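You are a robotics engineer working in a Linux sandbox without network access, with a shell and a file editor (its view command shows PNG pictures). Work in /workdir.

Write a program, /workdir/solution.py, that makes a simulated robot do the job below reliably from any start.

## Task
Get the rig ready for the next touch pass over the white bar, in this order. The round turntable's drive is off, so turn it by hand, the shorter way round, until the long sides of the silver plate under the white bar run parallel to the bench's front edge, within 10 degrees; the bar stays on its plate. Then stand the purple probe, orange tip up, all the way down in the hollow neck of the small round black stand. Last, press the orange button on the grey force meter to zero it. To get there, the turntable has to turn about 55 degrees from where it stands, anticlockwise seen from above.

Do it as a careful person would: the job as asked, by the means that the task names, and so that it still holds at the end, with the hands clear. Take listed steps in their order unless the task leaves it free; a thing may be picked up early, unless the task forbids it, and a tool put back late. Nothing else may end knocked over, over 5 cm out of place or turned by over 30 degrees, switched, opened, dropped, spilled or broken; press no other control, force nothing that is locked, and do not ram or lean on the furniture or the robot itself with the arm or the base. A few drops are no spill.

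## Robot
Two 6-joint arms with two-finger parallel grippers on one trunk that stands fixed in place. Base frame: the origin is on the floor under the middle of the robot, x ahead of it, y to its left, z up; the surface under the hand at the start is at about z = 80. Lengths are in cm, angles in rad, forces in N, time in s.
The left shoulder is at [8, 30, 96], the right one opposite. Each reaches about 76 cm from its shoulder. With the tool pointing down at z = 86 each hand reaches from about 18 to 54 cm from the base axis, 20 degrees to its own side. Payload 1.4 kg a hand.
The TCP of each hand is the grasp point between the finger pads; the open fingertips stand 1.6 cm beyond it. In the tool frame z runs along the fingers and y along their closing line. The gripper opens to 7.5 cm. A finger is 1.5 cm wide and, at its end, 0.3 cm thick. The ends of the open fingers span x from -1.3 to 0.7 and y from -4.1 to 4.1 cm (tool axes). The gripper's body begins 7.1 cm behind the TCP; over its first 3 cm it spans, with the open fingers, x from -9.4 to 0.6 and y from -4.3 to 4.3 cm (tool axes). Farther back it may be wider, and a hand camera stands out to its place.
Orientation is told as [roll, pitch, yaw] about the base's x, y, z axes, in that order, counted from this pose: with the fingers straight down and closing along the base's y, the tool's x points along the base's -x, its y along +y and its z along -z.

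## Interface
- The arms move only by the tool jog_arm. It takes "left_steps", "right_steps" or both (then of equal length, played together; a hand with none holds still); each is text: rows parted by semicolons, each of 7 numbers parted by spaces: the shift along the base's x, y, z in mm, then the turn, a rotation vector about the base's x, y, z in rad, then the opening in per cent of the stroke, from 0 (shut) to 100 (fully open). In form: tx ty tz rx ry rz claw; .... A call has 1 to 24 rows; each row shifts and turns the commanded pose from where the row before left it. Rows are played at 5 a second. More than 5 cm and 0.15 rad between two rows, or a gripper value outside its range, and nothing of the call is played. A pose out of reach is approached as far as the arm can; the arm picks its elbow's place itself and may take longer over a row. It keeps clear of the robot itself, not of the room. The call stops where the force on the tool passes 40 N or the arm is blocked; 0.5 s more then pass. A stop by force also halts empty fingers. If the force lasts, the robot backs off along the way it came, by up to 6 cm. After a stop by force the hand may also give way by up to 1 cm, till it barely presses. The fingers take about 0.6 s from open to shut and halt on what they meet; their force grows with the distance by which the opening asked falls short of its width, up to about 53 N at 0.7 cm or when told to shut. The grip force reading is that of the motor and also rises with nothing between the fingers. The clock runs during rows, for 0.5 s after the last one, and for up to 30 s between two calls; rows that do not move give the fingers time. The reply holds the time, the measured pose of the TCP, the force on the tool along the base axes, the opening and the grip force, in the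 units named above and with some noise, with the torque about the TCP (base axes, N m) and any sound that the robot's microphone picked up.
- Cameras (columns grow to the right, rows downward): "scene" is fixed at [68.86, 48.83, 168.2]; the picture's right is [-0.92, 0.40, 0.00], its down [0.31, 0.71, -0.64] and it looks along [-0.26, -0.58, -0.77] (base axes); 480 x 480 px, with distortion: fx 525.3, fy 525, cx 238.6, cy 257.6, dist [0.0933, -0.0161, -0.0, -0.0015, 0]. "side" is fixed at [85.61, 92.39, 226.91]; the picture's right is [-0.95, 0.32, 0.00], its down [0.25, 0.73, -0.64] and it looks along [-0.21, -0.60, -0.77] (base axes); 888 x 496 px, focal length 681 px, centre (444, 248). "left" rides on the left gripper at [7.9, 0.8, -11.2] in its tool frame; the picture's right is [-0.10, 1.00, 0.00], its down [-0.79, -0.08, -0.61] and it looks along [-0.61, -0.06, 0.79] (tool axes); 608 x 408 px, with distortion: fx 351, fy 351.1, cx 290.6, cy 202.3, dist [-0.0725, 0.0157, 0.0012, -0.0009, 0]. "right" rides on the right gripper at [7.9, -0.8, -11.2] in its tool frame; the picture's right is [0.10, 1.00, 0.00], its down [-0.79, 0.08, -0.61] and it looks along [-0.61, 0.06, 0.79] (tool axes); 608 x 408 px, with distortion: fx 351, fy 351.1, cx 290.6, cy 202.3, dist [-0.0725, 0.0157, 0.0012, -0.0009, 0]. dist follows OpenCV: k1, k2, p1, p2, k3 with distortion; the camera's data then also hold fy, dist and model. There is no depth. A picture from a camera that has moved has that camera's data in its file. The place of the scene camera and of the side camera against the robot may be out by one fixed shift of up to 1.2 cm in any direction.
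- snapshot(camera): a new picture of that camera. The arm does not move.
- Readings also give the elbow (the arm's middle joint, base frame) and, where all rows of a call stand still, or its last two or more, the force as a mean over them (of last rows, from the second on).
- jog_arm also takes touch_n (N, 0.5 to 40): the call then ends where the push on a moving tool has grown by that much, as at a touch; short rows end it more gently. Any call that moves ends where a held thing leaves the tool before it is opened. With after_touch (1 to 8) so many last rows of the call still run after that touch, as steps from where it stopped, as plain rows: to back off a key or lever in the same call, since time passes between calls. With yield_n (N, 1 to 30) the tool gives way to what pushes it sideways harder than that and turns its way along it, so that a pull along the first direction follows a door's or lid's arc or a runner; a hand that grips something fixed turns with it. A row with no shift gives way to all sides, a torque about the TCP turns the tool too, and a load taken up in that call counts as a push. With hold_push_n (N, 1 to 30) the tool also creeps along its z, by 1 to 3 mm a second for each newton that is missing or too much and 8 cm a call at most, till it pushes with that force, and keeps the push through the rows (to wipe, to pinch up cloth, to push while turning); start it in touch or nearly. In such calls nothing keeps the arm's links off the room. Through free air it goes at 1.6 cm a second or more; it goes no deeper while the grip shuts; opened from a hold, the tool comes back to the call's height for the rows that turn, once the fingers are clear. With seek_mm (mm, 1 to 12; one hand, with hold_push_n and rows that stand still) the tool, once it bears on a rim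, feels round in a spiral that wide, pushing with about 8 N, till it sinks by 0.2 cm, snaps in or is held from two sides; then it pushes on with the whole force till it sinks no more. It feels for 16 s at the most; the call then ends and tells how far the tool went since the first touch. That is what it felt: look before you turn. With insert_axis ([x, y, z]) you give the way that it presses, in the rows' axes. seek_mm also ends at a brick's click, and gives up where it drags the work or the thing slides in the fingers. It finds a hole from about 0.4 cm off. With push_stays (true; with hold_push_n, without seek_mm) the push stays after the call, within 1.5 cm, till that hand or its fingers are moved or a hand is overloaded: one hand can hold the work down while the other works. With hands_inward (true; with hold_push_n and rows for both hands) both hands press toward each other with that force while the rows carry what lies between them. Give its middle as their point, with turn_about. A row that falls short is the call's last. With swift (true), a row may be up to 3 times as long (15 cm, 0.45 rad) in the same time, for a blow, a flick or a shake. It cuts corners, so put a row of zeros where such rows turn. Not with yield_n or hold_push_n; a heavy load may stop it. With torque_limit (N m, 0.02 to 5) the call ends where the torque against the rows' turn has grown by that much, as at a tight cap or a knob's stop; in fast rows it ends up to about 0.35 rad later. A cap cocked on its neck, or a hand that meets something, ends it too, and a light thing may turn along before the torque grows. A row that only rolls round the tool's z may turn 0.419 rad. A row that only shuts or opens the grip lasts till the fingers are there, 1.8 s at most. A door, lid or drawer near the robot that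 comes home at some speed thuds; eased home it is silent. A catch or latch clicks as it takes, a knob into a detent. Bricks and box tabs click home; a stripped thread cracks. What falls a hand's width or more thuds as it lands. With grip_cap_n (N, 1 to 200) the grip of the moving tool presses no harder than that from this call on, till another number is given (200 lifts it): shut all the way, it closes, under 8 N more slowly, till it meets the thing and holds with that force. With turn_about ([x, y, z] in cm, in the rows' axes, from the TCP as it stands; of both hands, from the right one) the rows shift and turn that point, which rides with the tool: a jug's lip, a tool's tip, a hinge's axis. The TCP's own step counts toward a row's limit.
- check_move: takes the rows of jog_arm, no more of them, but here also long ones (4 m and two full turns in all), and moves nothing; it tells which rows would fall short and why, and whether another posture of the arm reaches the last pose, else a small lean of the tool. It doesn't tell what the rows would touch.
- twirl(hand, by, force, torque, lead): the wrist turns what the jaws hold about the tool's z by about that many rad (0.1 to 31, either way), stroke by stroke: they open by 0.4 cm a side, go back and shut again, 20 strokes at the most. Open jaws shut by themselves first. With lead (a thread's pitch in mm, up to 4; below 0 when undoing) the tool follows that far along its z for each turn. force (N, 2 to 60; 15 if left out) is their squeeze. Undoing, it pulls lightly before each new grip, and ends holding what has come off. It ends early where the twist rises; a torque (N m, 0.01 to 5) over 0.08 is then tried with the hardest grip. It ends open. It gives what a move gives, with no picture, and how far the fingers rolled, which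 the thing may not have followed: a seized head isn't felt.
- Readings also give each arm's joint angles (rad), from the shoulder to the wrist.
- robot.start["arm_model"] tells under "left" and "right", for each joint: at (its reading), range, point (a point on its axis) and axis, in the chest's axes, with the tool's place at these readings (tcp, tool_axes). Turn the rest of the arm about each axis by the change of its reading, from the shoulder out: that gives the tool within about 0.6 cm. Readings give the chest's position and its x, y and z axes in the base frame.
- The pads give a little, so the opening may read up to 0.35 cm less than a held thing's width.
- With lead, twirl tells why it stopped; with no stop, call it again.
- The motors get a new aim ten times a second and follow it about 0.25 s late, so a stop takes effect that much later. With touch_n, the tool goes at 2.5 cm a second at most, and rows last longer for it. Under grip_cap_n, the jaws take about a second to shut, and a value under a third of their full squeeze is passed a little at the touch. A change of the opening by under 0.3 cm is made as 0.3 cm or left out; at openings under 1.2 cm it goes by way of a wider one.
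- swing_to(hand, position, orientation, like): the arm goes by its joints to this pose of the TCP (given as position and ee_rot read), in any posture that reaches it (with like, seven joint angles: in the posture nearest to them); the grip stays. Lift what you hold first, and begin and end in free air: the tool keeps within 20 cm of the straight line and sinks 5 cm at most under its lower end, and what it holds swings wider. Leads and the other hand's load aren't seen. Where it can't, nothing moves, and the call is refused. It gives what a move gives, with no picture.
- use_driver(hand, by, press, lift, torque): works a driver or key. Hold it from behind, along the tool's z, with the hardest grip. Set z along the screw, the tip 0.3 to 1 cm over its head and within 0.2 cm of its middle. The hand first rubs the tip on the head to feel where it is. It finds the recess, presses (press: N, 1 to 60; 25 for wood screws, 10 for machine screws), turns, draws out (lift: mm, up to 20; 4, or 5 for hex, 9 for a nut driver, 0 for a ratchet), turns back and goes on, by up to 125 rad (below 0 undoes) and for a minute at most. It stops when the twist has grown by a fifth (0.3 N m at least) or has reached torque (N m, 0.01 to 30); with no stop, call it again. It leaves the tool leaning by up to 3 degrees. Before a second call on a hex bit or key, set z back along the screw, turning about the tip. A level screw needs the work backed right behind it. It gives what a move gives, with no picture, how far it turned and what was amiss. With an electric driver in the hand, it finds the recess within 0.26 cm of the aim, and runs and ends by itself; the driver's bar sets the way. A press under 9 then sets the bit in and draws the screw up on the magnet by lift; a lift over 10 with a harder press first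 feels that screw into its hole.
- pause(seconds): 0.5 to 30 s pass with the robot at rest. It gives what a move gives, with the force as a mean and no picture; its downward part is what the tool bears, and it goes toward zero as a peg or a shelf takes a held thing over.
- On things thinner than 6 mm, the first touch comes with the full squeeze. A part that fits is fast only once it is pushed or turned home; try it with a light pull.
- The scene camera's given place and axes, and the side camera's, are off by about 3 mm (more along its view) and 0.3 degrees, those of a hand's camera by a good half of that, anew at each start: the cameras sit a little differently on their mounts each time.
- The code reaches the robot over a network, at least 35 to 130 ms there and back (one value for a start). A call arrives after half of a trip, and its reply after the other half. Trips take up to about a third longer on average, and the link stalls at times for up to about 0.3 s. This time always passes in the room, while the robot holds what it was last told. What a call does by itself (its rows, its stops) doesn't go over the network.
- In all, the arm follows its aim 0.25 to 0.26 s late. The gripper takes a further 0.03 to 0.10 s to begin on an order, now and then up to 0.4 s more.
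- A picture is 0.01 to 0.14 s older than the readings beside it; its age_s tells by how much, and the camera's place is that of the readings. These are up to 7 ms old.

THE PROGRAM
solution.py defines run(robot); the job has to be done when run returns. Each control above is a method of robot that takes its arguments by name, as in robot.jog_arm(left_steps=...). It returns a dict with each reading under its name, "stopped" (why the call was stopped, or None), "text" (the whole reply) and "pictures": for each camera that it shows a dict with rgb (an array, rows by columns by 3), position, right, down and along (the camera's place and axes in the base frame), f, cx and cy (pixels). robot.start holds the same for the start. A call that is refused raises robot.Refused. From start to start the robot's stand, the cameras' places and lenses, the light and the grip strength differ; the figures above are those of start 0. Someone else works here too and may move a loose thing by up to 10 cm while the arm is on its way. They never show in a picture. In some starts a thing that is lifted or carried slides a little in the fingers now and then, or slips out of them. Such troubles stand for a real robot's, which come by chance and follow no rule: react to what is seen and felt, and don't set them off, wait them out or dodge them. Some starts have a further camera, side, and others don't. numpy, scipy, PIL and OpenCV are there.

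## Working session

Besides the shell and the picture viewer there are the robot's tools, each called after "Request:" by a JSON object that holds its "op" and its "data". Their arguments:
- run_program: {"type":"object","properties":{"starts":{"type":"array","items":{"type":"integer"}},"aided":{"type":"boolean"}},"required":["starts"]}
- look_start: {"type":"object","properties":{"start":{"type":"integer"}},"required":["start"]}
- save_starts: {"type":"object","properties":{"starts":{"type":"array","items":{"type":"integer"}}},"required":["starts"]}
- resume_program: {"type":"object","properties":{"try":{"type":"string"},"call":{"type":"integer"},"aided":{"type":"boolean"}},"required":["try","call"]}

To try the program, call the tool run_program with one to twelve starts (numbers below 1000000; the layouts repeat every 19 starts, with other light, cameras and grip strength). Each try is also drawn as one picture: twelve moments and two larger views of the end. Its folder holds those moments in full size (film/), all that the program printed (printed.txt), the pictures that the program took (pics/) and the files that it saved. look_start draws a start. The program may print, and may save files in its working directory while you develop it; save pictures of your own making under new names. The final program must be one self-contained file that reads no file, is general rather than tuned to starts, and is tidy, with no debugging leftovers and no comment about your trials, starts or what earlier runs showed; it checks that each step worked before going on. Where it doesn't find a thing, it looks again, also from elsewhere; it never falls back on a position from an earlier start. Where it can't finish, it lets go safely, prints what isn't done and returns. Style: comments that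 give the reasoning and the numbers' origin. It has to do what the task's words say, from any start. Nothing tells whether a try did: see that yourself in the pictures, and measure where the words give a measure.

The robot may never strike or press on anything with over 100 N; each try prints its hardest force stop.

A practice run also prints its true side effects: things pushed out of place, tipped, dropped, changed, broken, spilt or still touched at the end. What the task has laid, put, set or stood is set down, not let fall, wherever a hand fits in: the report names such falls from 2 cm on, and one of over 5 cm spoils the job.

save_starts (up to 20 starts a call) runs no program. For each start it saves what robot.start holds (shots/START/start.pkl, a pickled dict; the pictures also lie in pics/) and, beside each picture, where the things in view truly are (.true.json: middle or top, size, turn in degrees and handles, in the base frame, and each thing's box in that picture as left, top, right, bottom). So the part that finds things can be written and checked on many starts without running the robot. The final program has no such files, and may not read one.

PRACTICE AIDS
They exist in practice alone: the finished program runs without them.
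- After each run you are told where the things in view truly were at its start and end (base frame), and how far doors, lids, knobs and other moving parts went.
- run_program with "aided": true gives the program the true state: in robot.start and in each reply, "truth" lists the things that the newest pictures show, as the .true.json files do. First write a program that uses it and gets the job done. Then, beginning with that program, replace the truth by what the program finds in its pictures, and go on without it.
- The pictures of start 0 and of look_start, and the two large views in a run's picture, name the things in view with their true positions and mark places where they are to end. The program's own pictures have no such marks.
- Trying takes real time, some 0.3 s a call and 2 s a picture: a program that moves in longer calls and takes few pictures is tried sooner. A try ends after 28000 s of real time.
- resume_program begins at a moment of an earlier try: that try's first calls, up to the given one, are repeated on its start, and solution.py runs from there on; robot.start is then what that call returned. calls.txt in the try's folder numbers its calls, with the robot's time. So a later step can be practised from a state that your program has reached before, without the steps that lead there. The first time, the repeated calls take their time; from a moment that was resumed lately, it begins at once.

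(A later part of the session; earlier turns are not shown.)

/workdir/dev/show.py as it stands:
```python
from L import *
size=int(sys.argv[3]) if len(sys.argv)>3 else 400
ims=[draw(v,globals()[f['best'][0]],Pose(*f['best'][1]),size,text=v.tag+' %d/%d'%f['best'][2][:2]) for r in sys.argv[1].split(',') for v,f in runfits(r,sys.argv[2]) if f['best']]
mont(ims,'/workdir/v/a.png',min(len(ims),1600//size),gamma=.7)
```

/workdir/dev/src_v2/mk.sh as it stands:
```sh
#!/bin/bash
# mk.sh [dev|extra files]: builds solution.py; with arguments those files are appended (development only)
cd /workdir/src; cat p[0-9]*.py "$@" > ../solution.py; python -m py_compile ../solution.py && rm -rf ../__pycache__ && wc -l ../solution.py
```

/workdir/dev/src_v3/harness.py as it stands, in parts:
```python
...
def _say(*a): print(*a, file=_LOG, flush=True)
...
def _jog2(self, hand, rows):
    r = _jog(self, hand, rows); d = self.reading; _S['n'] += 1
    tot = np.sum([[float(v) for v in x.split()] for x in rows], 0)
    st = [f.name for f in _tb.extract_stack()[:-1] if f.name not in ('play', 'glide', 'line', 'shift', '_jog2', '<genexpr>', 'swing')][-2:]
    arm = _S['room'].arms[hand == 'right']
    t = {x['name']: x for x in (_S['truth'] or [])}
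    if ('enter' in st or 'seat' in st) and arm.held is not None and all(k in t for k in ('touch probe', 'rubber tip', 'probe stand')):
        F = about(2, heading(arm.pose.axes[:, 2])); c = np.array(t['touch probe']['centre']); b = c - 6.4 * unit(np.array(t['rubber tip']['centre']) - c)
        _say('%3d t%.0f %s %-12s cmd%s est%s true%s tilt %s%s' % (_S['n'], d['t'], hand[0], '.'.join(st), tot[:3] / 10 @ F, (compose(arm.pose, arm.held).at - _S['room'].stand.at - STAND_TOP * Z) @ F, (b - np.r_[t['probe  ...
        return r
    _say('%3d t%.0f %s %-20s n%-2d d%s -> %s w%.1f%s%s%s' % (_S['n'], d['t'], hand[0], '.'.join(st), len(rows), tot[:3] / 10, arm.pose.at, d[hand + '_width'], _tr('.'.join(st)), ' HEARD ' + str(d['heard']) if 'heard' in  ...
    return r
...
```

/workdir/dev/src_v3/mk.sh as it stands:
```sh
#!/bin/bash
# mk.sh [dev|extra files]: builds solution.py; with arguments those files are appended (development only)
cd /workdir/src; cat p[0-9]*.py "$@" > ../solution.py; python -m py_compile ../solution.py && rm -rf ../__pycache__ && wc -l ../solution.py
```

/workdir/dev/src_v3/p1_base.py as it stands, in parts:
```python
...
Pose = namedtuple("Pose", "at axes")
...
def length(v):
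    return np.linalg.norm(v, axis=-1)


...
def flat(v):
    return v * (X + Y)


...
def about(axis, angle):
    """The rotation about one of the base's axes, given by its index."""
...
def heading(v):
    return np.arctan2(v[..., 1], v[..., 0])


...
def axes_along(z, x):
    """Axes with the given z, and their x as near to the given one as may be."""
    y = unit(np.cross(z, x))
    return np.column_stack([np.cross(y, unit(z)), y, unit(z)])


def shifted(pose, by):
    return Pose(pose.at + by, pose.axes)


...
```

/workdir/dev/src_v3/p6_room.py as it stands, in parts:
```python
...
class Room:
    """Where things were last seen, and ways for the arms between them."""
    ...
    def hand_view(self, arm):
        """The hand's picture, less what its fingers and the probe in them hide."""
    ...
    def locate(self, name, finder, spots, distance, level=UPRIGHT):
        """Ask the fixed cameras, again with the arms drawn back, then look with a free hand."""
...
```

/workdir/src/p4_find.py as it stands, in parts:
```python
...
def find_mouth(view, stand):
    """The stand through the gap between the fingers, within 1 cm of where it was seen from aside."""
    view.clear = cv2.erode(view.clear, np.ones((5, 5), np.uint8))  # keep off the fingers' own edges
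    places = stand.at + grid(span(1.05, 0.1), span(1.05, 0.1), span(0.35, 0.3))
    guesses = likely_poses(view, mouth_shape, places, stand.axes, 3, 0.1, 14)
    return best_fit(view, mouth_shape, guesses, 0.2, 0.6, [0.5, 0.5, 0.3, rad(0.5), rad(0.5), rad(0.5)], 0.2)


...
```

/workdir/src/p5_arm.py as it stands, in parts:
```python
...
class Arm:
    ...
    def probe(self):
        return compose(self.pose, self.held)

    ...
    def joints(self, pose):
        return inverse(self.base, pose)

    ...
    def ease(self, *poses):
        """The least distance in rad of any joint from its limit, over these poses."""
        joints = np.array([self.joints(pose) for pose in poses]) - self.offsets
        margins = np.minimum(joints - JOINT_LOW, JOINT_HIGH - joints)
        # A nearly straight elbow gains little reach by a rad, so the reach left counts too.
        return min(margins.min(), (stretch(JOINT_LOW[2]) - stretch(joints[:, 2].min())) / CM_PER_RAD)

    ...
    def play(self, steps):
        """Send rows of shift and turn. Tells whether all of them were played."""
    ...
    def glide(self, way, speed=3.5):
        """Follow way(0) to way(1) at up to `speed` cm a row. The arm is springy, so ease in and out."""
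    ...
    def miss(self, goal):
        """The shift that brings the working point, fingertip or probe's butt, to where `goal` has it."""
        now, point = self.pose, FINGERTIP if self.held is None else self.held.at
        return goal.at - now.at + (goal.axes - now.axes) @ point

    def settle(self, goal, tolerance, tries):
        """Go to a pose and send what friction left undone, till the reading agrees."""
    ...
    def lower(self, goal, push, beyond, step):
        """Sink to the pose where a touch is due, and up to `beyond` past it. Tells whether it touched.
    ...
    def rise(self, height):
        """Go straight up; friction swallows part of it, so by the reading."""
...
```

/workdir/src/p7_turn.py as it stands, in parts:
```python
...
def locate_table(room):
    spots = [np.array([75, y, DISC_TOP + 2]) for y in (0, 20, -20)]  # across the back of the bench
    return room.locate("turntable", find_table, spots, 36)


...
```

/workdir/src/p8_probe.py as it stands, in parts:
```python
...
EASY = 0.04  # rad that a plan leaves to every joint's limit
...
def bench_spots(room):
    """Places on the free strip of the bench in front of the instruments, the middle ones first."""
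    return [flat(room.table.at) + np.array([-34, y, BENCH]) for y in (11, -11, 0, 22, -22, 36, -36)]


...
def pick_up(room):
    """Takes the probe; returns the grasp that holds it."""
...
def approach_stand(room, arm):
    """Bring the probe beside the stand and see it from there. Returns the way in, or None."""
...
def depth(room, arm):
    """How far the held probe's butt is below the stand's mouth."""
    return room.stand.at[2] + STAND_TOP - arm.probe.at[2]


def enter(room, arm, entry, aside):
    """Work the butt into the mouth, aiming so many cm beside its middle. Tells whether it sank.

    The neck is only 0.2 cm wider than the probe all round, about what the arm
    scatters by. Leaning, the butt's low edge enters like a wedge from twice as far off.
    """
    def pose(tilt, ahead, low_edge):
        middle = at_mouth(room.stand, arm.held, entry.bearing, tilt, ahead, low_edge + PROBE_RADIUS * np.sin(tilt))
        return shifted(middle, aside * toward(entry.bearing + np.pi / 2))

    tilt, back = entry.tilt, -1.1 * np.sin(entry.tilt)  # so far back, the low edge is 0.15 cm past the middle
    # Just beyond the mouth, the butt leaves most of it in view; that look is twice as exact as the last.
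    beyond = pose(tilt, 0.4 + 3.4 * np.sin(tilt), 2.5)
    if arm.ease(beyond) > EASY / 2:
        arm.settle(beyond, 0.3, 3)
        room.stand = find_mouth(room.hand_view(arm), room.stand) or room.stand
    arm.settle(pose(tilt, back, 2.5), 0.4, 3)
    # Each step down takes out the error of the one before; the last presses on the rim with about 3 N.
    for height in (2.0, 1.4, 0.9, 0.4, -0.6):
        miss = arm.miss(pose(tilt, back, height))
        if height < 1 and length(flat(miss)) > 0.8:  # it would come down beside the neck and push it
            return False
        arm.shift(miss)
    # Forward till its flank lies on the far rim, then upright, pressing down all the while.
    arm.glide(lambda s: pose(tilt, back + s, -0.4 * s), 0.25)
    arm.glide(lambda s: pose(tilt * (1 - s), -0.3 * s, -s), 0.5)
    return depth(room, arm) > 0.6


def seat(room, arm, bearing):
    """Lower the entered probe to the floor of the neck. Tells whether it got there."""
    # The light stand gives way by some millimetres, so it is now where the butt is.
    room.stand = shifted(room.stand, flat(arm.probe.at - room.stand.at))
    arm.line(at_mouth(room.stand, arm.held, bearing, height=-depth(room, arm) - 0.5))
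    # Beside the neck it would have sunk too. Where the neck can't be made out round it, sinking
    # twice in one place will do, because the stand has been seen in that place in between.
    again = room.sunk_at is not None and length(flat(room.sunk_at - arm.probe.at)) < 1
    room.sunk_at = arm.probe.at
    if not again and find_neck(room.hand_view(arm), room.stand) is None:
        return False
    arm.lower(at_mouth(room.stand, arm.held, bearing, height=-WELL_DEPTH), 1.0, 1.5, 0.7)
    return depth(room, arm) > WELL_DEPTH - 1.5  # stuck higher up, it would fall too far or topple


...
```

```bash
cd /workdir; sed -n '/find_stand 057_left/,/find_neck/p' runs/028_start16/log.txt | cut -c1-150; sed -n '/find_stand 068_left/,/find_stand 085/p' runs/028_start17/log.txt | cut -c1-150; cd dev; python show.py 028_start16,028_start17,028_start10,028_start14 mouth 400
```

```text
    find_stand 057_left: [45.54 -5.24 81.13] z[-0.03  0.01  1.  ] x0.0 [167/216 167/216] 2.4s
    learn l off [ 1.8 -0.1  1. ] -> [45.16 -4.81 80.68]
 58 t104 l enter.settle cmd[ 5.56 -6.4  -0.43] est[ 1.74 -0.23  3.09] true[ 1.67 -0.34  3.06] tilt 30
 59 t105 l enter.settle cmd[ 0.37  0.25 -0.18] est[2.23 0.01 2.8 ] true[ 2.04 -0.09  2.78] tilt 30
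    find_held_probe 060_left: [-6.19 -0.07  4.1 ] z[ 0.88  0.   -0.47] x0.0 [50/61] 0.0s
    find_mouth 060_left: [45.37 -4.68 80.97] z[-0. -0.  1.] x-0.4 [38/38 15/22] 0.2s
 61 t106 l enter.settle cmd[-2.4   0.06  0.34] est[-0.28  0.16  1.99] true[0.08 0.31 2.11] tilt 31
 62 t107 l enter.settle cmd[-0.37  0.02  0.96] est[-0.41  0.33  2.77] true[-0.13  0.39  2.98] tilt 30
 63 t108 l stand_probe.enter cmd[-0.14 -0.32 -0.37] est[-0.63  0.14  2.8 ] true[-0.18  0.2   2.92] tilt 30
 64 t109 l stand_probe.enter cmd[ 0.08 -0.14 -1.  ] est[-0.58 -0.32  2.56] true[-0.09 -0.16  2.72] tilt 30
 65 t110 l stand_probe.enter cmd[ 0.04  0.3  -1.26] est[-0.65  0.01  0.63] true[-0.22  0.1   0.72] tilt 30
 66 t111 l stand_probe.enter cmd[ 0.11 -0.01  0.17] est[-0.64  0.03  0.63] true[-0.22  0.1   0.72] tilt 30
 67 t112 l stand_probe.enter cmd[ 0.09 -0.03 -0.83] est[-0.44 -0.39  0.61] true[-0.15 -0.34  0.83] tilt 30
 68 t114 l stand_probe.enter cmd[ 1.01  0.03 -0.39] est[ 0.34 -0.13  0.42] true[ 0.52 -0.25  0.63] tilt 29
 69 t117 l stand_probe.enter cmd[-4.25  0.18 -0.78] est[ 0.78 -0.29 -0.28] true[ 1.58 -0.02  0.  ] tilt 2
 70 t119 l stand_probe.rise     n4  d[0.   0.   4.28] -> [45.32 -4.71 95.92] w1.4 butt [46.3 -4.2 87.8] tilt 1 dir -135 st [45.0, -5.0]
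 71 t120 l stand_probe.rise     n2  d[0.   0.   1.92] -> [45.25 -4.78 97.82] w1.4 butt [46.2 -4.3 89.7] tilt 1 dir -135 st [45.0, -5.0]
    find_held_probe 072_left: [-6.11 -0.09  4.19] z[ 0.88  0.   -0.48] x0.0 [53/61] 0.0s
 73 t122 l approach_stand.travel n6  d[-2.14  6.92 -0.59] -> [42.89  1.72 97.83] w1.4 butt [39.73  0.21 90.36] tilt 30 dir 22 st [45.0, -5.0]
    find_held_probe 074_left: [-6.13 -0.07  4.2 ] z[ 0.88  0.   -0.48] x0.0 [51/61] 0.0s
    find_stand 074_left: [45.34 -4.57 80.77] z[-0.  0.  1.] x0.0 [147/187 147/187] 2.5s
    learn l off [ 2.  -0.2  1.1] -> [45.32 -4.49 80.7 ]
 75 t126 l enter.settle cmd[ 5.6  -6.46 -1.85] est[2.08 0.49 3.51] true[2.2  0.56 3.63] tilt 30
 76 t127 l enter.settle cmd[ 0.04 -0.64 -0.64] est[2.19 0.08 2.93] true[2.24 0.16 3.1 ] tilt 30
    find_held_probe 077_left: [-6.12 -0.08  4.21] z[ 0.88  0.   -0.48] x0.0 [48/61] 0.0s
    find_mouth 077_left: None [20/51 18/33] 0.1s
 78 t129 l enter.settle cmd[-2.75  0.1  -0.07] est[-0.66  0.19  1.47] true[-0.55  0.36  1.49] tilt 32
 79 t130 l enter.settle cmd[-0.01  0.04  1.51] est[-0.52  0.15  3.03] true[-0.23  0.42  2.98] tilt 31
 80 t131 l stand_probe.enter cmd[-0.03 -0.15 -0.63] est[-0.43 -0.22  3.09] true[-0.21 -0.12  3.07] tilt 30
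 81 t132 l stand_probe.enter cmd[-0.12  0.21 -1.29] est[-0.59  0.05  1.23] true[-0.38  0.26  1.2 ] tilt 31
 82 t133 l stand_probe.enter cmd[ 0.04 -0.06  0.07] est[-0.6   0.06  1.22] true[-0.38  0.26  1.2 ] tilt 31
 83 t133 l stand_probe.enter cmd[ 0.05 -0.06 -0.42] est[-0.58 -0.05  1.14] true[-0.25  0.1   1.16] tilt 30
 84 t134 l stand_probe.enter cmd[ 0.03  0.04 -1.34] est[-0.54 -0.16  0.09] true[-0.25  0.1   0.06] tilt 30
 85 t136 l stand_probe.enter cmd[ 1.01  0.04 -0.39] est[ 0.06 -0.18 -0.02] true[ 0.1  -0.12  0.06] tilt 30
 86 t140 l stand_probe.enter cmd[-4.28  0.09 -0.8 ] est[ 0.05 -0.39 -1.25] true[ 0.19 -0.06 -1.2 ] tilt 2
 87 t141 l stand_probe.seat cmd[-0.04 -0.19 -0.53] est[ 0.03  0.08 -1.88] true[ 0.19 -0.07 -1.9 ] tilt 1
    find_held_probe 088_left: [-6.01 -0.13  4.29] z[ 0.87  0.01 -0.49] x0.0 [46/61 45/61] 0.6s
    find_neck 088_left: [45.41 -4.87 80.32] z[0. 0. 1.] x-0.1 [29/29 29/29] 0.1s
    find_stand 068_left: [44.9  -5.57 80.43] z[-0.    0.02  1.  ] x0.0 [179/216 179/216] 1.9s
    learn l off [-1.5  1.6  0.8] -> [45.01 -5.28 80.29]
 69 t97 l enter.settle cmd[ 4.25 -7.73 -1.2 ] est[ 1.89 -0.46  3.1 ] true[ 1.31 -0.66  3.1 ] tilt 30
 70 t98 l enter.settle cmd[ 0.22  0.45 -0.21] est[2.11 0.15 1.54] true[1.63 0.12 1.41] tilt 31
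 71 t99 l enter.settle cmd[-0.06 -0.03  1.38] est[2.24 0.01 3.04] true[ 1.81 -0.17  2.83] tilt 30
    find_held_probe 072_left: [-6.16 -0.18  4.32] z[ 0.89  0.   -0.46] x-0.0 [51/61] 0.0s
    find_mouth 072_left: [45.42 -4.98 80.53] z[-0.  0.  1.] x-0.2 [42/42 17/49] 0.2s
 73 t100 l enter.settle cmd[-2.1   0.17  0.08] est[-0.32  0.09  2.97] true[0.17 0.28 2.92] tilt 30
 74 t101 l stand_probe.enter cmd[-0.23 -0.09 -0.57] est[-0.52  0.14  2.46] true[-0.02  0.35  2.42] tilt 30
 75 t102 l stand_probe.enter cmd[-0.03 -0.14 -0.66] est[-0.57 -0.07  2.17] true[-0.16  0.07  2.26] tilt 30
 76 t103 l stand_probe.enter cmd[ 0.02  0.06 -0.87] est[-0.66  0.15  0.9 ] true[-0.22  0.2   0.96] tilt 30
 77 t104 l stand_probe.enter cmd[ 0.11 -0.15 -0.1 ] est[-0.61  0.16  0.86] true[-0.22  0.2   0.96] tilt 30
 78 t104 l stand_probe.enter cmd[ 0.07 -0.16 -1.06] est[-0.37 -0.53  0.87] true[-0.06 -0.28  1.06] tilt 30
 79 t106 l stand_probe.enter cmd[ 0.99  0.02 -0.41] est[ 0.26 -0.39  0.47] true[ 0.33 -0.41  0.67] tilt 30
 80 t110 l stand_probe.enter cmd[-3.84 -0.25 -1.  ] est[ 0.76 -0.53 -0.07] true[ 1.42 -0.48  0.11] tilt 3
 81 t111 l stand_probe.rise     n4  d[0.   0.   4.07] -> [45.06 -5.33 95.47] w1.4 butt [46.  -4.6 87.5] tilt 1 dir 180 st [45.0, -5.0]
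 82 t112 l stand_probe.rise     n3  d[0. 0. 2.] -> [45.13 -5.46 97.26] w1.4 butt [46.1 -4.7 89.3] tilt 1 dir 180 st [45.0, -5.0]
    find_held_probe 083_left: [-6.07 -0.21  4.43] z[ 0.88  0.01 -0.47] x0.0 [52/61] 0.0s
 84 t114 l approach_stand.travel n6  d[-2.7   7.38 -0.11] -> [42.5   1.55 97.81] w1.4 butt [39.48  0.63 90.45] tilt 30 dir 23 st [45.0, -5.0]
    find_held_probe 085_left: [-6.09 -0.17  4.44] z[ 0.88  0.   -0.47] x0.0 [52/61] 0.0s
    find_stand 085_left: [45.23 -5.11 80.38] z[-0.  0.  1.] x0.0 [173/216 173/216] 2.7s
```

View /workdir/v/a.png

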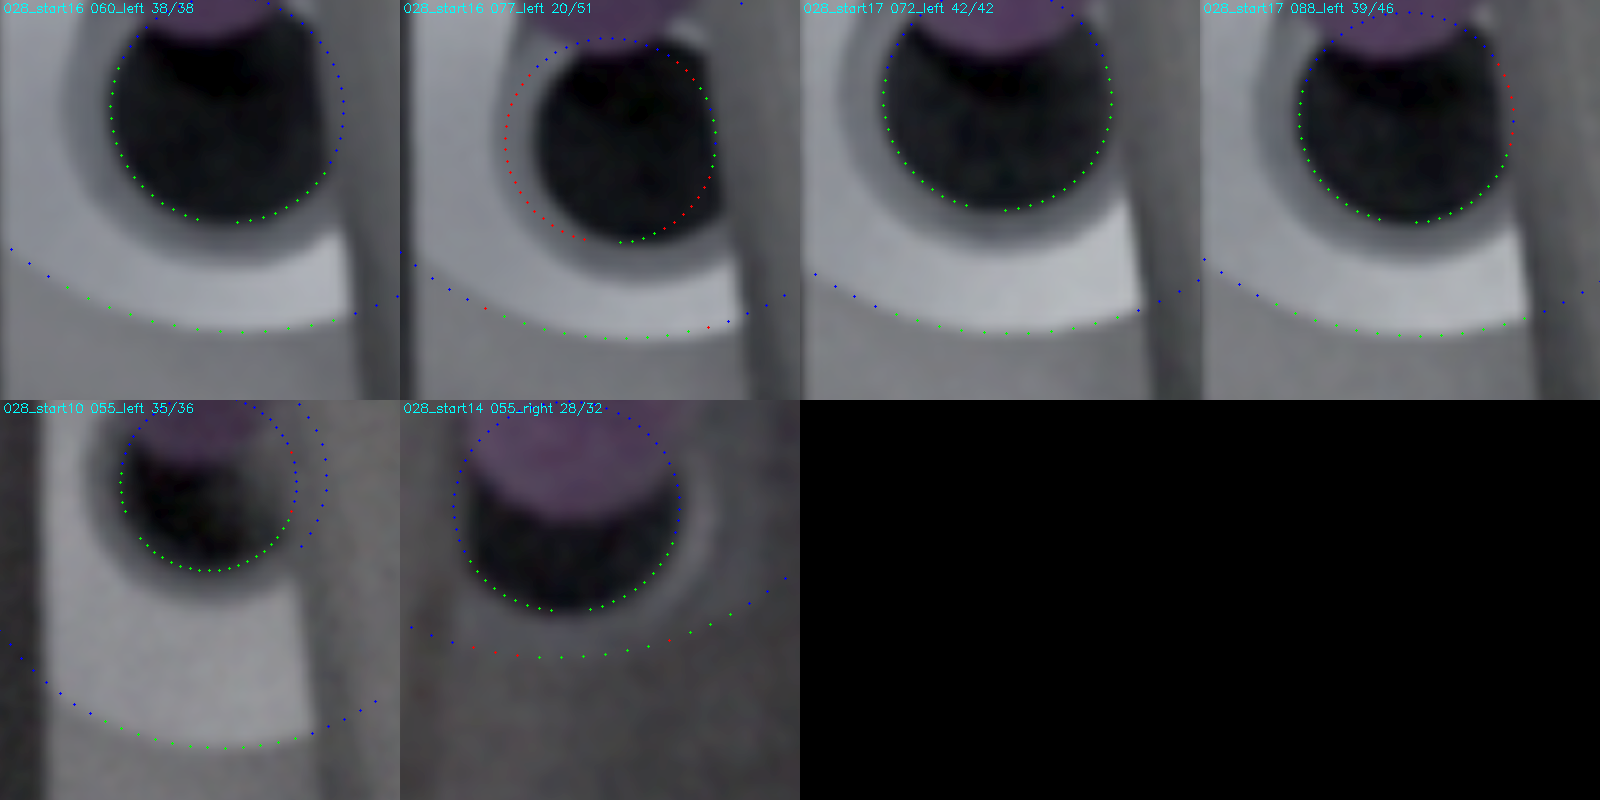

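```bash
cd /workdir; cat src/x/e8.py; ls runs | tail -12; sed -n 55,64p runs/028_start16/calls.txt | cut -c1-150; grep -E "learn|find_held" runs/028_start16/log.txt | head
```

```text
def run(robot):
    room = Room(robot); room.table = locate_table(room); room.stand = room.locate("stand", find_stand, bench_spots(room), 28)
    out = []; arm = None
    for k in range(6):
        try:
            if arm is None or arm.held is None: arm, _, lay = pick_up(room)
            entry = approach_stand(room, arm)
            ok = insert(room, arm, entry, 0); out.append('%.0f/%.0f:%s' % (np.degrees(entry.bearing), np.degrees(entry.tilt), 'ok' if ok else 'FAIL'))
            _say('RESULT', out[-1])
            if ok: room.hand_view(arm); arm.rise(8.5)
        except Slipped: out.append('slip')
    print(arm.name, *out)
025_start12
025_start13
025_start14
025_start15
025_start16
025_start6
026_start14
027_start14
028_start10
028_start14
028_start16
028_start17
55 95.1 s jog_arm
56 99.0 s jog_arm
57 99.1 s snapshot
58 103.9 s jog_arm
59 104.7 s jog_arm
60 104.8 s snapshot
61 106.3 s jog_arm
62 107.3 s jog_arm
63 108.1 s jog_arm
64 109.1 s jog_arm
    learn l off [1.3 0.5 0.6] -> [75.08  5.02 90.99]
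    learn r off [ 0.2  0.4 -0. ] -> [43.91 17.08 81.69]
    learn l off [0.9 0.8 0.6] -> [44.85 15.12 81.28]
    learn l off [0.8 0.9 0.6] -> [44.76 15.09 81.25]
    find_held_probe 054_left: [-6.13 -0.09  4.13] z[ 0.88  0.01 -0.48] x0.0 [52/61] 0.0s
    find_held_probe 057_left: [-6.13 -0.06  4.2 ] z[ 0.88  0.   -0.48] x0.0 [51/61] 0.0s
    learn l off [ 1.8 -0.1  1. ] -> [45.16 -4.81 80.68]
    find_held_probe 060_left: [-6.19 -0.07  4.1 ] z[ 0.88  0.   -0.47] x0.0 [50/61] 0.0s
    find_held_probe 072_left: [-6.11 -0.09  4.19] z[ 0.88  0.   -0.48] x0.0 [53/61] 0.0s
    find_held_probe 074_left: [-6.13 -0.07  4.2 ] z[ 0.88  0.   -0.48] x0.0 [51/61] 0.0s
```

```bash
cd /workdir; cat > src/x/e9.py <<'EOF'
def run(robot):
    room = Room(robot); arm = room.arms[0]; arm.claw = 0
    arm.held = Pose(np.array([-6.13,-.06,4.2]), axes_along(np.array([.88,0,-.48]), Z))
    F = about(2, heading(arm.pose.axes[:, 2]))
    room.stand = Pose(np.array([45.2,-4.8,80.7]), np.eye(3))
    def move(by, n):
        k = np.arange(n + 1) / n; s = k * k * (3 - 2 * k)
        q0 = arm.joints(arm.pose); p0 = arm.probe.at; dq = arm.joints(shifted(arm.pose, by)) - q0
        arm.play(np.array([np.r_[d * by, 0, 0, 0] for d in np.diff(s)]))
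        _say('   N%d by %s moved %s  dq told %s got %s' % (n, by @ F, (arm.probe.at - p0) @ F, (1000 * dq).round(), (1000 * (arm.joints(arm.pose) - q0)).round()))
    _say(arm.joints(arm.pose), arm.ease(arm.pose))
    top = arm.probe.at + 1.5 * Z
    for n in (2, 4, 8):
        move(top - arm.probe.at + 1.0 * Z, 8)
        for h in (0, -.6, -1.2, -1.8, -2.4, -3):
            move(top + h * Z - arm.probe.at, n)
EOF
src/mk.sh harness.py x/e9.py
```

```text
1522 ../solution.py
```

Request:
{"op": "resume_program", "data": {"try": "runs/028_start16", "call": 59}}

```text
start 16: the program ran to its end; ended at 140 s after 23 calls; force stops 0; side effects: probe is still touched; picture: runs/029_start16/film.png
truly, at the start (base frame, cm): turntable middle [75.2, 4.7, 90.9], turned to 35.0 degrees (shut 0.0, open 90.0); touch probe middle [38.6, 15.0, 80.8], turned -90.0 degrees; probe stand well top [45.0, -5.0, 80.8], turned -90.0 degrees; tare button middle [62.5, -26.3, 85.2], slid to -0.0 (shut 0.0, open 0.4); rubber tip middle [32.1, 15.0, 80.8], turned -90.0 degrees; log button middle [58.7, -28.5, 85.2], slid to -0.0 (shut 0.0, open 0.4); plus jog button middle [59.2, 32.3, 85.6], slid to -0.0 (shut 0.0, open 0.4); minus jog button middle [59.2, 36.3, 85.6], slid to -0.0 (shut 0.0, open 0.4); unit dial middle [61.3, -35.3, 85.7], turned to -40.0 degrees (shut -40.0, open 40.0); sweep button middle [59.2, 40.7, 85.6], slid to -0.0 (shut 0.0, open 0.4); clear button middle [62.5, -30.7, 85.2], slid to -0.0 (shut 0.0, open 0.4); meter switch middle [61.3, -21.7, 85.7], turned to 60.0 degrees (shut 0.0, open 60.0); home button middle [59.2, 44.7, 85.6], slid to -0.0 (shut 0.0, open 0.4); stop knob middle [64.3, 29.9, 87.9], slid to 0.0 (shut 0.0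, open 0.8); 20 g test weight middle [59.0, -46.3, 81.9], turned -90.0 degrees; probe stand middle [45.0, -5.0, 82.7], turned -90.0 degrees
truly, at the end (base frame, cm): turntable middle [75.4, 5.0, 90.9], turned to 91.3 degrees (shut 0.0, open 90.0); touch probe middle [50.2, -3.4, 91.7], turned 101.0 degrees; probe stand well top [45.0, -5.0, 80.8], turned -90.0 degrees; tare button middle [62.5, -26.3, 85.2], slid to -0.0 (shut 0.0, open 0.4); rubber tip middle [53.3, -2.4, 97.3], turned 101.0 degrees; probe stand middle [45.0, -5.0, 82.7], turned -90.0 degrees; meter switch middle [61.3, -21.7, 85.7], turned to 60.0 degrees (shut 0.0, open 60.0); log button middle [58.7, -28.5, 85.2], slid to -0.0 (shut 0.0, open 0.4); force plate middle [77.2, 5.1, 93.7], slid to -0.0 (shut 0.0, open 0.0); white bar middle [77.2, 5.1, 95.0], turned -89.0 degrees; 20 g test weight middle [59.0, -46.3, 81.9], turned -90.0 degrees; 50 g test weight middle [59.0, -49.1, 82.2], turned -90.0 degrees; unit dial middle [61.3, -35.3, 85.7], turned to -40.0 degrees (shut -40.0, open 40.0); 100 g test weight middle [59.0, -52.5, 82.6], turned -90.0 degrees; clear button middle [62.5, -30.7, 85.2], slid to -0.0 (shut 0.0, open 0.4); weight block middle [59.0, -51.9, 80.8], turned -90.0 degrees
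truly, parts that move: turntable turns from 0 (shut) to 90 (open) degrees: 35 at the start, 31.6 to 91.3 on the way, 91.3 at the end; tare button slides from 0 (shut) to 4 (open) mm: -0 at the start, -0 to -0 on the way, -0 at the end; log button slides from 0 (shut) to 4 (open) mm: -0 at the start, -0 to -0 on the way, -0 at the end; plus jog button slides from 0 (shut) to 4 (open) mm: -0 at the start, -0 to -0 on the way, -0 at the end; minus jog button slides from 0 (shut) to 4 (open) mm: -0 at the start, -0 to -0 on the way, -0 at the end; unit dial turns from -40 (shut) to 40 (open) degrees: -40 at the start, -40 to -40 on the way, -40 at the end; sweep button slides from 0 (shut) to 4 (open) mm: -0 at the start, -0 to -0 on the way, -0 at the end; clear button slides from 0 (shut) to 4 (open) mm: -0 at the start, -0 to -0 on the way, -0 at the end
```

```bash
cd /workdir; grep -vE "^ *[0-9]+ t" runs/029_start16/log.txt | cut -c1-170
```

```text
[-0.87  0.88  0.85  1.18  0.51  1.97] 0.08717336225009653
   N8 by [0.  0.  2.5] moved [0.1  0.09 2.68]  dq told [   0.   27. -150.  123.    0.    0.] got [   2.    8. -119.  101.   -0.    4.]
   N2 by [-0.1  -0.09 -1.18] moved [-0.15  0.16 -1.96]  dq told [ -3. -11.  68. -55.   1.  -3.] got [ -1.   2.  71. -52.  -0.  -1.]
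   N2 by [ 0.06 -0.25  0.18] moved [ 0.13 -0.38  0.92]  dq told [ -1.  20. -44.  24.   0.  -1.] got [ -0.   3. -38.  17.  -1.  -0.]
   N2 by [-0.07  0.13 -1.34] moved [-0.14  0.26 -2.06]  dq told [ -0. -22.  93. -71.   0.  -0.] got [ -0.   0.  77. -56.  -0.  -1.]
   N2 by [ 0.07 -0.13  0.12] moved [-0.   -0.25  0.42]  dq told [  0.  11. -24.  14.  -0.   0.] got [ -2.  -2. -11.   2.   1.   1.]
   N2 by [ 0.07  0.12 -0.9 ] moved [ 0.08  0.16 -1.05]  dq told [  2. -11.  55. -45.  -1.   2.] got [  2.   3.  34. -29.   1.  -1.]
   N2 by [-0.02 -0.03 -0.44] moved [ 0.05 -0.15 -0.21]  dq told [ -1.   0.  17. -17.   0.  -1.] got [ -0.   2.   6. -12.   1.  -1.]
   N8 by [-0.07  0.11  3.76] moved [-0.02  0.09  4.15]  dq told [  -0.   30. -205.  176.    0.   -0.] got [   1.    7. -176.  154.   -2.    2.]
   N4 by [-0.04  0.02 -1.39] moved [-0.12  0.05 -2.12]  dq told [ -1. -23.  97. -74.   0.  -1.] got [ -2.   1.  80. -62.   1.  -1.]
   N4 by [ 0.07 -0.03  0.13] moved [ 0.04  0.12 -0.2 ]  dq told [  1.   5. -14.   9.  -0.   1.] got [ 1.  3.  1.  2.  1. -0.]
   N4 by [ 0.03 -0.15 -0.27] moved [ 0.06 -0.23  0.36]  dq told [-1.  9. -5. -3.  0. -1.] got [ -0.  -1. -11.   1.  -1.   1.]
   N4 by [-0.02  0.08 -1.24] moved [ 0.08  0.1  -1.67]  dq told [  0. -16.  79. -63.  -0.   0.] got [  2.   1.  62. -54.  -1.  -0.]
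   N4 by [-0.1  -0.02 -0.17] moved [-0.15  0.06 -0.43]  dq told [-2. -2. 10. -7.  0. -2.] got [ -2.  -2.  21. -13.   1.  -1.]
   N4 by [ 0.05 -0.07 -0.34] moved [-0.02 -0.11 -0.24]  dq told [  0.   4.   6. -10.  -0.   0.] got [-1.  3.  4. -8.  1. -1.]
   N8 by [0.06 0.04 3.9 ] moved [ 0.16 -0.06  4.87]  dq told [   1.   48. -246.  197.   -0.    2.] got [   3.   20. -229.  183.   -2.    2.]
   N8 by [-0.1   0.1  -1.97] moved [-0.18  0.21 -3.05]  dq told [  -1.  -45.  162. -117.    0.   -1.] got [  -2.  -14.  143. -102.    1.   -0.]
   N8 by [ 0.08 -0.11  0.48] moved [ 0.17 -0.31  1.08]  dq told [  1.  16. -49.  32.  -0.   1.] got [  0.   2. -43.  23.   1.  -2.]
   N8 by [-0.08  0.2  -1.2 ] moved [-0.25  0.35 -1.8 ]  dq told [ -0. -29. 100. -72.   0.  -0.] got [ -1. -14.  94. -62.  -1.   2.]
   N8 by [ 0.16 -0.16  0.  ] moved [0.13 0.08 0.01]  dq told [  2.  14. -26.  11.  -0.   2.] got [ 3.  1. -3.  2. -1. -0.]
   N8 by [ 0.04 -0.23 -0.61] moved [ 0.1  -0.34  0.22]  dq told [ -1.  12.   2. -14.   0.  -1.] got [-1.  1. -8. -6.  2. -1.]
   N8 by [-0.06  0.1  -1.44] moved [-0.04  0.01 -1.96]  dq told [ -0. -15.  84. -69.   0.  -0.] got [  0.   0.  75. -69.  -2.   1.]
```

```bash
cd /workdir; sed -n '/^class Arm/,$p' dev/src_v1/p5_arm.py | grep -v "^\s*$" | head -150; grep -n "DEAD\|SLACK\|PLAY" dev/src_v1/p5_arm.py | head
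```

```text
class Arm:
    """Moves are sent as steps from the measured pose, so the sag is carried along."""
    def __init__(self, link, name):
        self.link, self.name = link, name
        self.side = 1 if name == "left" else -1
        self.base = np.array([6, 30 * self.side, 96.0])
        self.claw = 100
        self.held = None  # the probe's pose in the tool frame
    @property
    def pose(self):
        reading = self.link.reading
        return Pose(np.array(reading[self.name + "_position"], float),
                    Rotation.from_euler("xyz", reading[self.name + "_ee_rot"]).as_matrix() @ DOWN)
    @property
    def width(self):
        return self.link.reading[self.name + "_width"]
    def joints(self, pose):
        """Inverse kinematics; a pose beyond reach gives a straight elbow."""
        wrist = pose.at - pose.axes @ WRIST_TO_TCP - self.base
        swing = heading(wrist)
        axes = about(2, -swing) @ pose.axes
        yaw = np.arcsin(np.clip(axes[1, 2], -1, 1))
        pitch = np.arctan2(axes[0, 2], axes[2, 2]) % (2 * np.pi)
        rest = (about(1, pitch) @ about(0, -yaw)).T @ axes
        out = length(flat(wrist)) - 2 - WRIST_LINK * np.sin(pitch)
        up = wrist[2] - WRIST_LINK * np.cos(pitch)
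        fore = length(FOREARM)
        bend = np.arccos(np.clip((out ** 2 + up ** 2 - UPPER_ARM ** 2 - fore ** 2) / (2 * UPPER_ARM * fore), -1, 1))
        shoulder = np.arctan2(out, up) - np.arctan2(fore * np.sin(bend), UPPER_ARM + fore * np.cos(bend))
        elbow = bend + ELBOW_CRANK
        return np.array([swing, shoulder, elbow, pitch - shoulder - elbow, yaw, heading(rest[:, 0])])
    def chain(self, joints):
        """Forward kinematics: the hand's pose and the places of the joints."""
        axes = about(2, joints[0])
        points = [self.base + axes @ (2 * X)]
        for angle, part in zip(joints[1:4], (UPPER_ARM * Z, FOREARM, WRIST_LINK * Z)):
            axes = axes @ about(1, angle)
            points.append(points[-1] + axes @ part)
        axes = axes @ about(0, -joints[4]) @ about(2, joints[5])
        return Pose(points[-1] + axes @ WRIST_TO_TCP, axes), np.array(points)
    def ease(self, *poses):
        """The least distance in rad of any joint from its limit, over these poses."""
        joints = np.array([self.joints(pose) for pose in poses])
        return np.minimum(joints - JOINT_LOW, JOINT_HIGH - joints).min()
    def spheres(self, joints, opening=None):
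        """Balls (x, y, z, radius) that enclose the arm; the two fingertips come first."""
        pose, (_, elbow, pitch, yaw) = self.chain(joints)
        half = (self.width if opening is None else opening) / 2
        balls = [(x, side * y, z, radius) for x, y, z, radius in
                 ((-0.2, half + 0.2, 0.9, 1.0), (-2.0, half + 0.3, -3.5, 2.6),
                  (-2.0, half / 2 + 1.5, -8.5, 3.4), (-7.0, half / 2 + 1.5, -8.5, 3.4)) for side in (1, -1)]
        balls += [(-4.4, 0, -13, 4), (3.5, 0, -12, 1.8), (*CAMERA, 2.4)]
        if self.held is not None:
            balls += [(*(self.held.at + s * self.held.axes[:, 2]), PROBE_RADIUS) for s in np.linspace(0.8, 13.2, 6)]
        balls = np.array(balls)
        balls[:, :3] = pose.at + balls[:, :3] @ pose.axes.T
        links = np.vstack([np.linspace(elbow, pitch, 5), yaw])
        return np.vstack([balls, np.column_stack([links, np.full(len(links), 4.2)])])
    def follow(self, path):
        """Play poses as rows. Tells whether all of them were played."""
        rows = [" ".join(f"{v:.4f}" for v in (*10 * (b.at - a.at), *turn_between(a.axes, b.axes), self.claw))
                for a, b in zip([self.pose, *path], path)]
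        for first in range(0, len(rows), 24):
            stopped = self.link.jog(self.name, rows[first:first + 24])
            if self.held is not None and self.claw == 0 and ("left the tool" in (stopped or "") or self.width < 0.7):
                self.held = None
                raise Slipped("the probe slipped out of the fingers")
            if stopped:
                return False
        return True
    def line(self, goal, step=2.0):
        start = self.pose
        spin = turn_between(start.axes, goal.axes)
        count = int(max(length(goal.at - start.at) / step, length(spin) / 0.12)) + 1
        return self.follow([Pose(start.at + (goal.at - start.at) * k, turn(spin * k) @ start.axes)
                            for k in np.arange(1, count + 1) / count])
    def shift(self, by, step=2.0):
        return self.line(shifted(self.pose, by), step)
    def settle(self, goal, tolerance, tries=5):
        """Go to a pose and send what friction left undone, till the reading agrees."""
        for _ in range(tries):
            now = self.pose
            aligned = length(turn_between(now.axes, goal.axes)) < 0.02
            if aligned and length(goal.at - now.at) < tolerance:
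                break
            if not self.line(Pose(goal.at, now.axes if aligned else goal.axes)):
                raise Failed(f"the {self.name} arm was stopped on its way")
    def lower(self, goal, push, beyond, step, axis=Z, exact=np.inf, until=lambda: False):
        """Sink along an axis to the pose where a touch is due, and up to `beyond` past it.
        The force readings are mostly friction, so a touch is told from the hand
        falling behind its orders; it ends `push` cm behind. Every step also sends
        the sideways error, since a pressed arm creeps outward, and the hand barely
        sinks while that error is over `exact`. Returns what was sent in vain.
        """
        excess = np.zeros(3)
        for _ in range(60):
            before = self.pose.at
            gap = (before - goal.at) @ axis
            # Friction alone can swallow 1.1 cm where the joints turn back.
            if gap < -beyond or -excess @ axis > (push if gap < 0.8 else max(push, 1.4)) or until():
                break
            aside = goal.at + gap * axis - before
            sink = min(step, gap + beyond + 0.1) if length(aside) < exact else step / 4
            if not self.shift(aside - sink * axis):
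                break
            moved = self.pose.at - before
            excess = excess + aside - sink * axis - moved if -moved @ axis < 0.6 * sink else np.zeros(3)
        return excess
    def grip(self, opening):
        """Open to so many cm; 0 shuts with full force."""
        self.claw = 100 * opening / STROKE
        self.follow([self.pose] * 4)
```

```bash
cd /workdir
python - <<'EOF'
def between(p,a,b,new):
    s=open(p).read(); i=s.index(a); j=s.index(b,i); open(p,'w').write(s[:i]+new+s[j:])
p='src/p8_probe.py'
between(p,'    tilt, back = entry.tilt','def seat','''    # Just beyond the mouth, the butt leaves most of it in view; that look is twice as exact as the last.
    tilt = entry.tilt
    beyond = pose(tilt, 0.4 + 3.4 * np.sin(tilt), 2.5)
    if arm.ease(beyond) > EASY / 2:
        arm.settle(beyond, 0.4, 3)
        room.stand = find_mouth(room.hand_view(arm), room.stand) or room.stand
    # Of the way back, the play in the gears keeps 0.25 cm; the rest puts the low edge in the mouth's middle.
    back = -0.25 - 1.2 * np.sin(tilt)
    arm.settle(pose(tilt, back, 2.5), 0.6, 2)
    arm.lower(pose(tilt, back, -0.3), 1.2, 1.2, 0.45)
    if length(flat(arm.miss(pose(tilt, back, 0)))) > 0.9:  # beside the neck, going on would shove the stand
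        return False
    # Forward till its flank lies on the far rim, then upright, pressing down all the while.
    arm.glide(lambda s: pose(tilt, back + (0.9 * np.sin(tilt) - back) * s, -0.2 * s), 0.25)
    arm.glide(lambda s: pose(tilt * (1 - s), -0.3 * s, -0.8 * s), 0.5)
    return depth(room, arm) > 0.6


''')
EOF
cat > src/x/e8.py <<'EOF'
def run(robot):
    room = Room(robot); room.table = locate_table(room); room.stand = room.locate("stand", find_stand, bench_spots(room), 28)
    out = []; arm = None
    for k in range(6):
        try:
            if arm is None or arm.held is None: arm, _, lay = pick_up(room)
            entry = approach_stand(room, arm); room.sunk_at = None
            ok = enter(room, arm, entry, 0); ok2 = ok and seat(room, arm, entry.bearing)
            out.append('%.0f/%.0f:%s' % (np.degrees(entry.bearing), np.degrees(entry.tilt), 'ok' if ok2 else 'NOSEAT' if ok else 'FAIL'))
            _say('RESULT', out[-1])
            arm.rise(depth(room, arm) + 4)
        except Slipped: out.append('slip')
    print(arm.name, *out)
EOF
sed -i "s/st = \[f.name for f in _tb.extract_stack()\[:-1\] if f.name not in ('play', 'glide', 'line', 'shift', '_jog2', '<genexpr>', 'swing')\]\[-2:\]/st = [f.name for f in _tb.extract_stack()[:-1] if f.name not in ('play', 'glide', 'line', 'shift', '_jog2', '<genexpr>', 'swing')][-2:]/" src/harness.py
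src/mk.sh harness.py x/e8.py
```

```text
1518 ../solution.py
```

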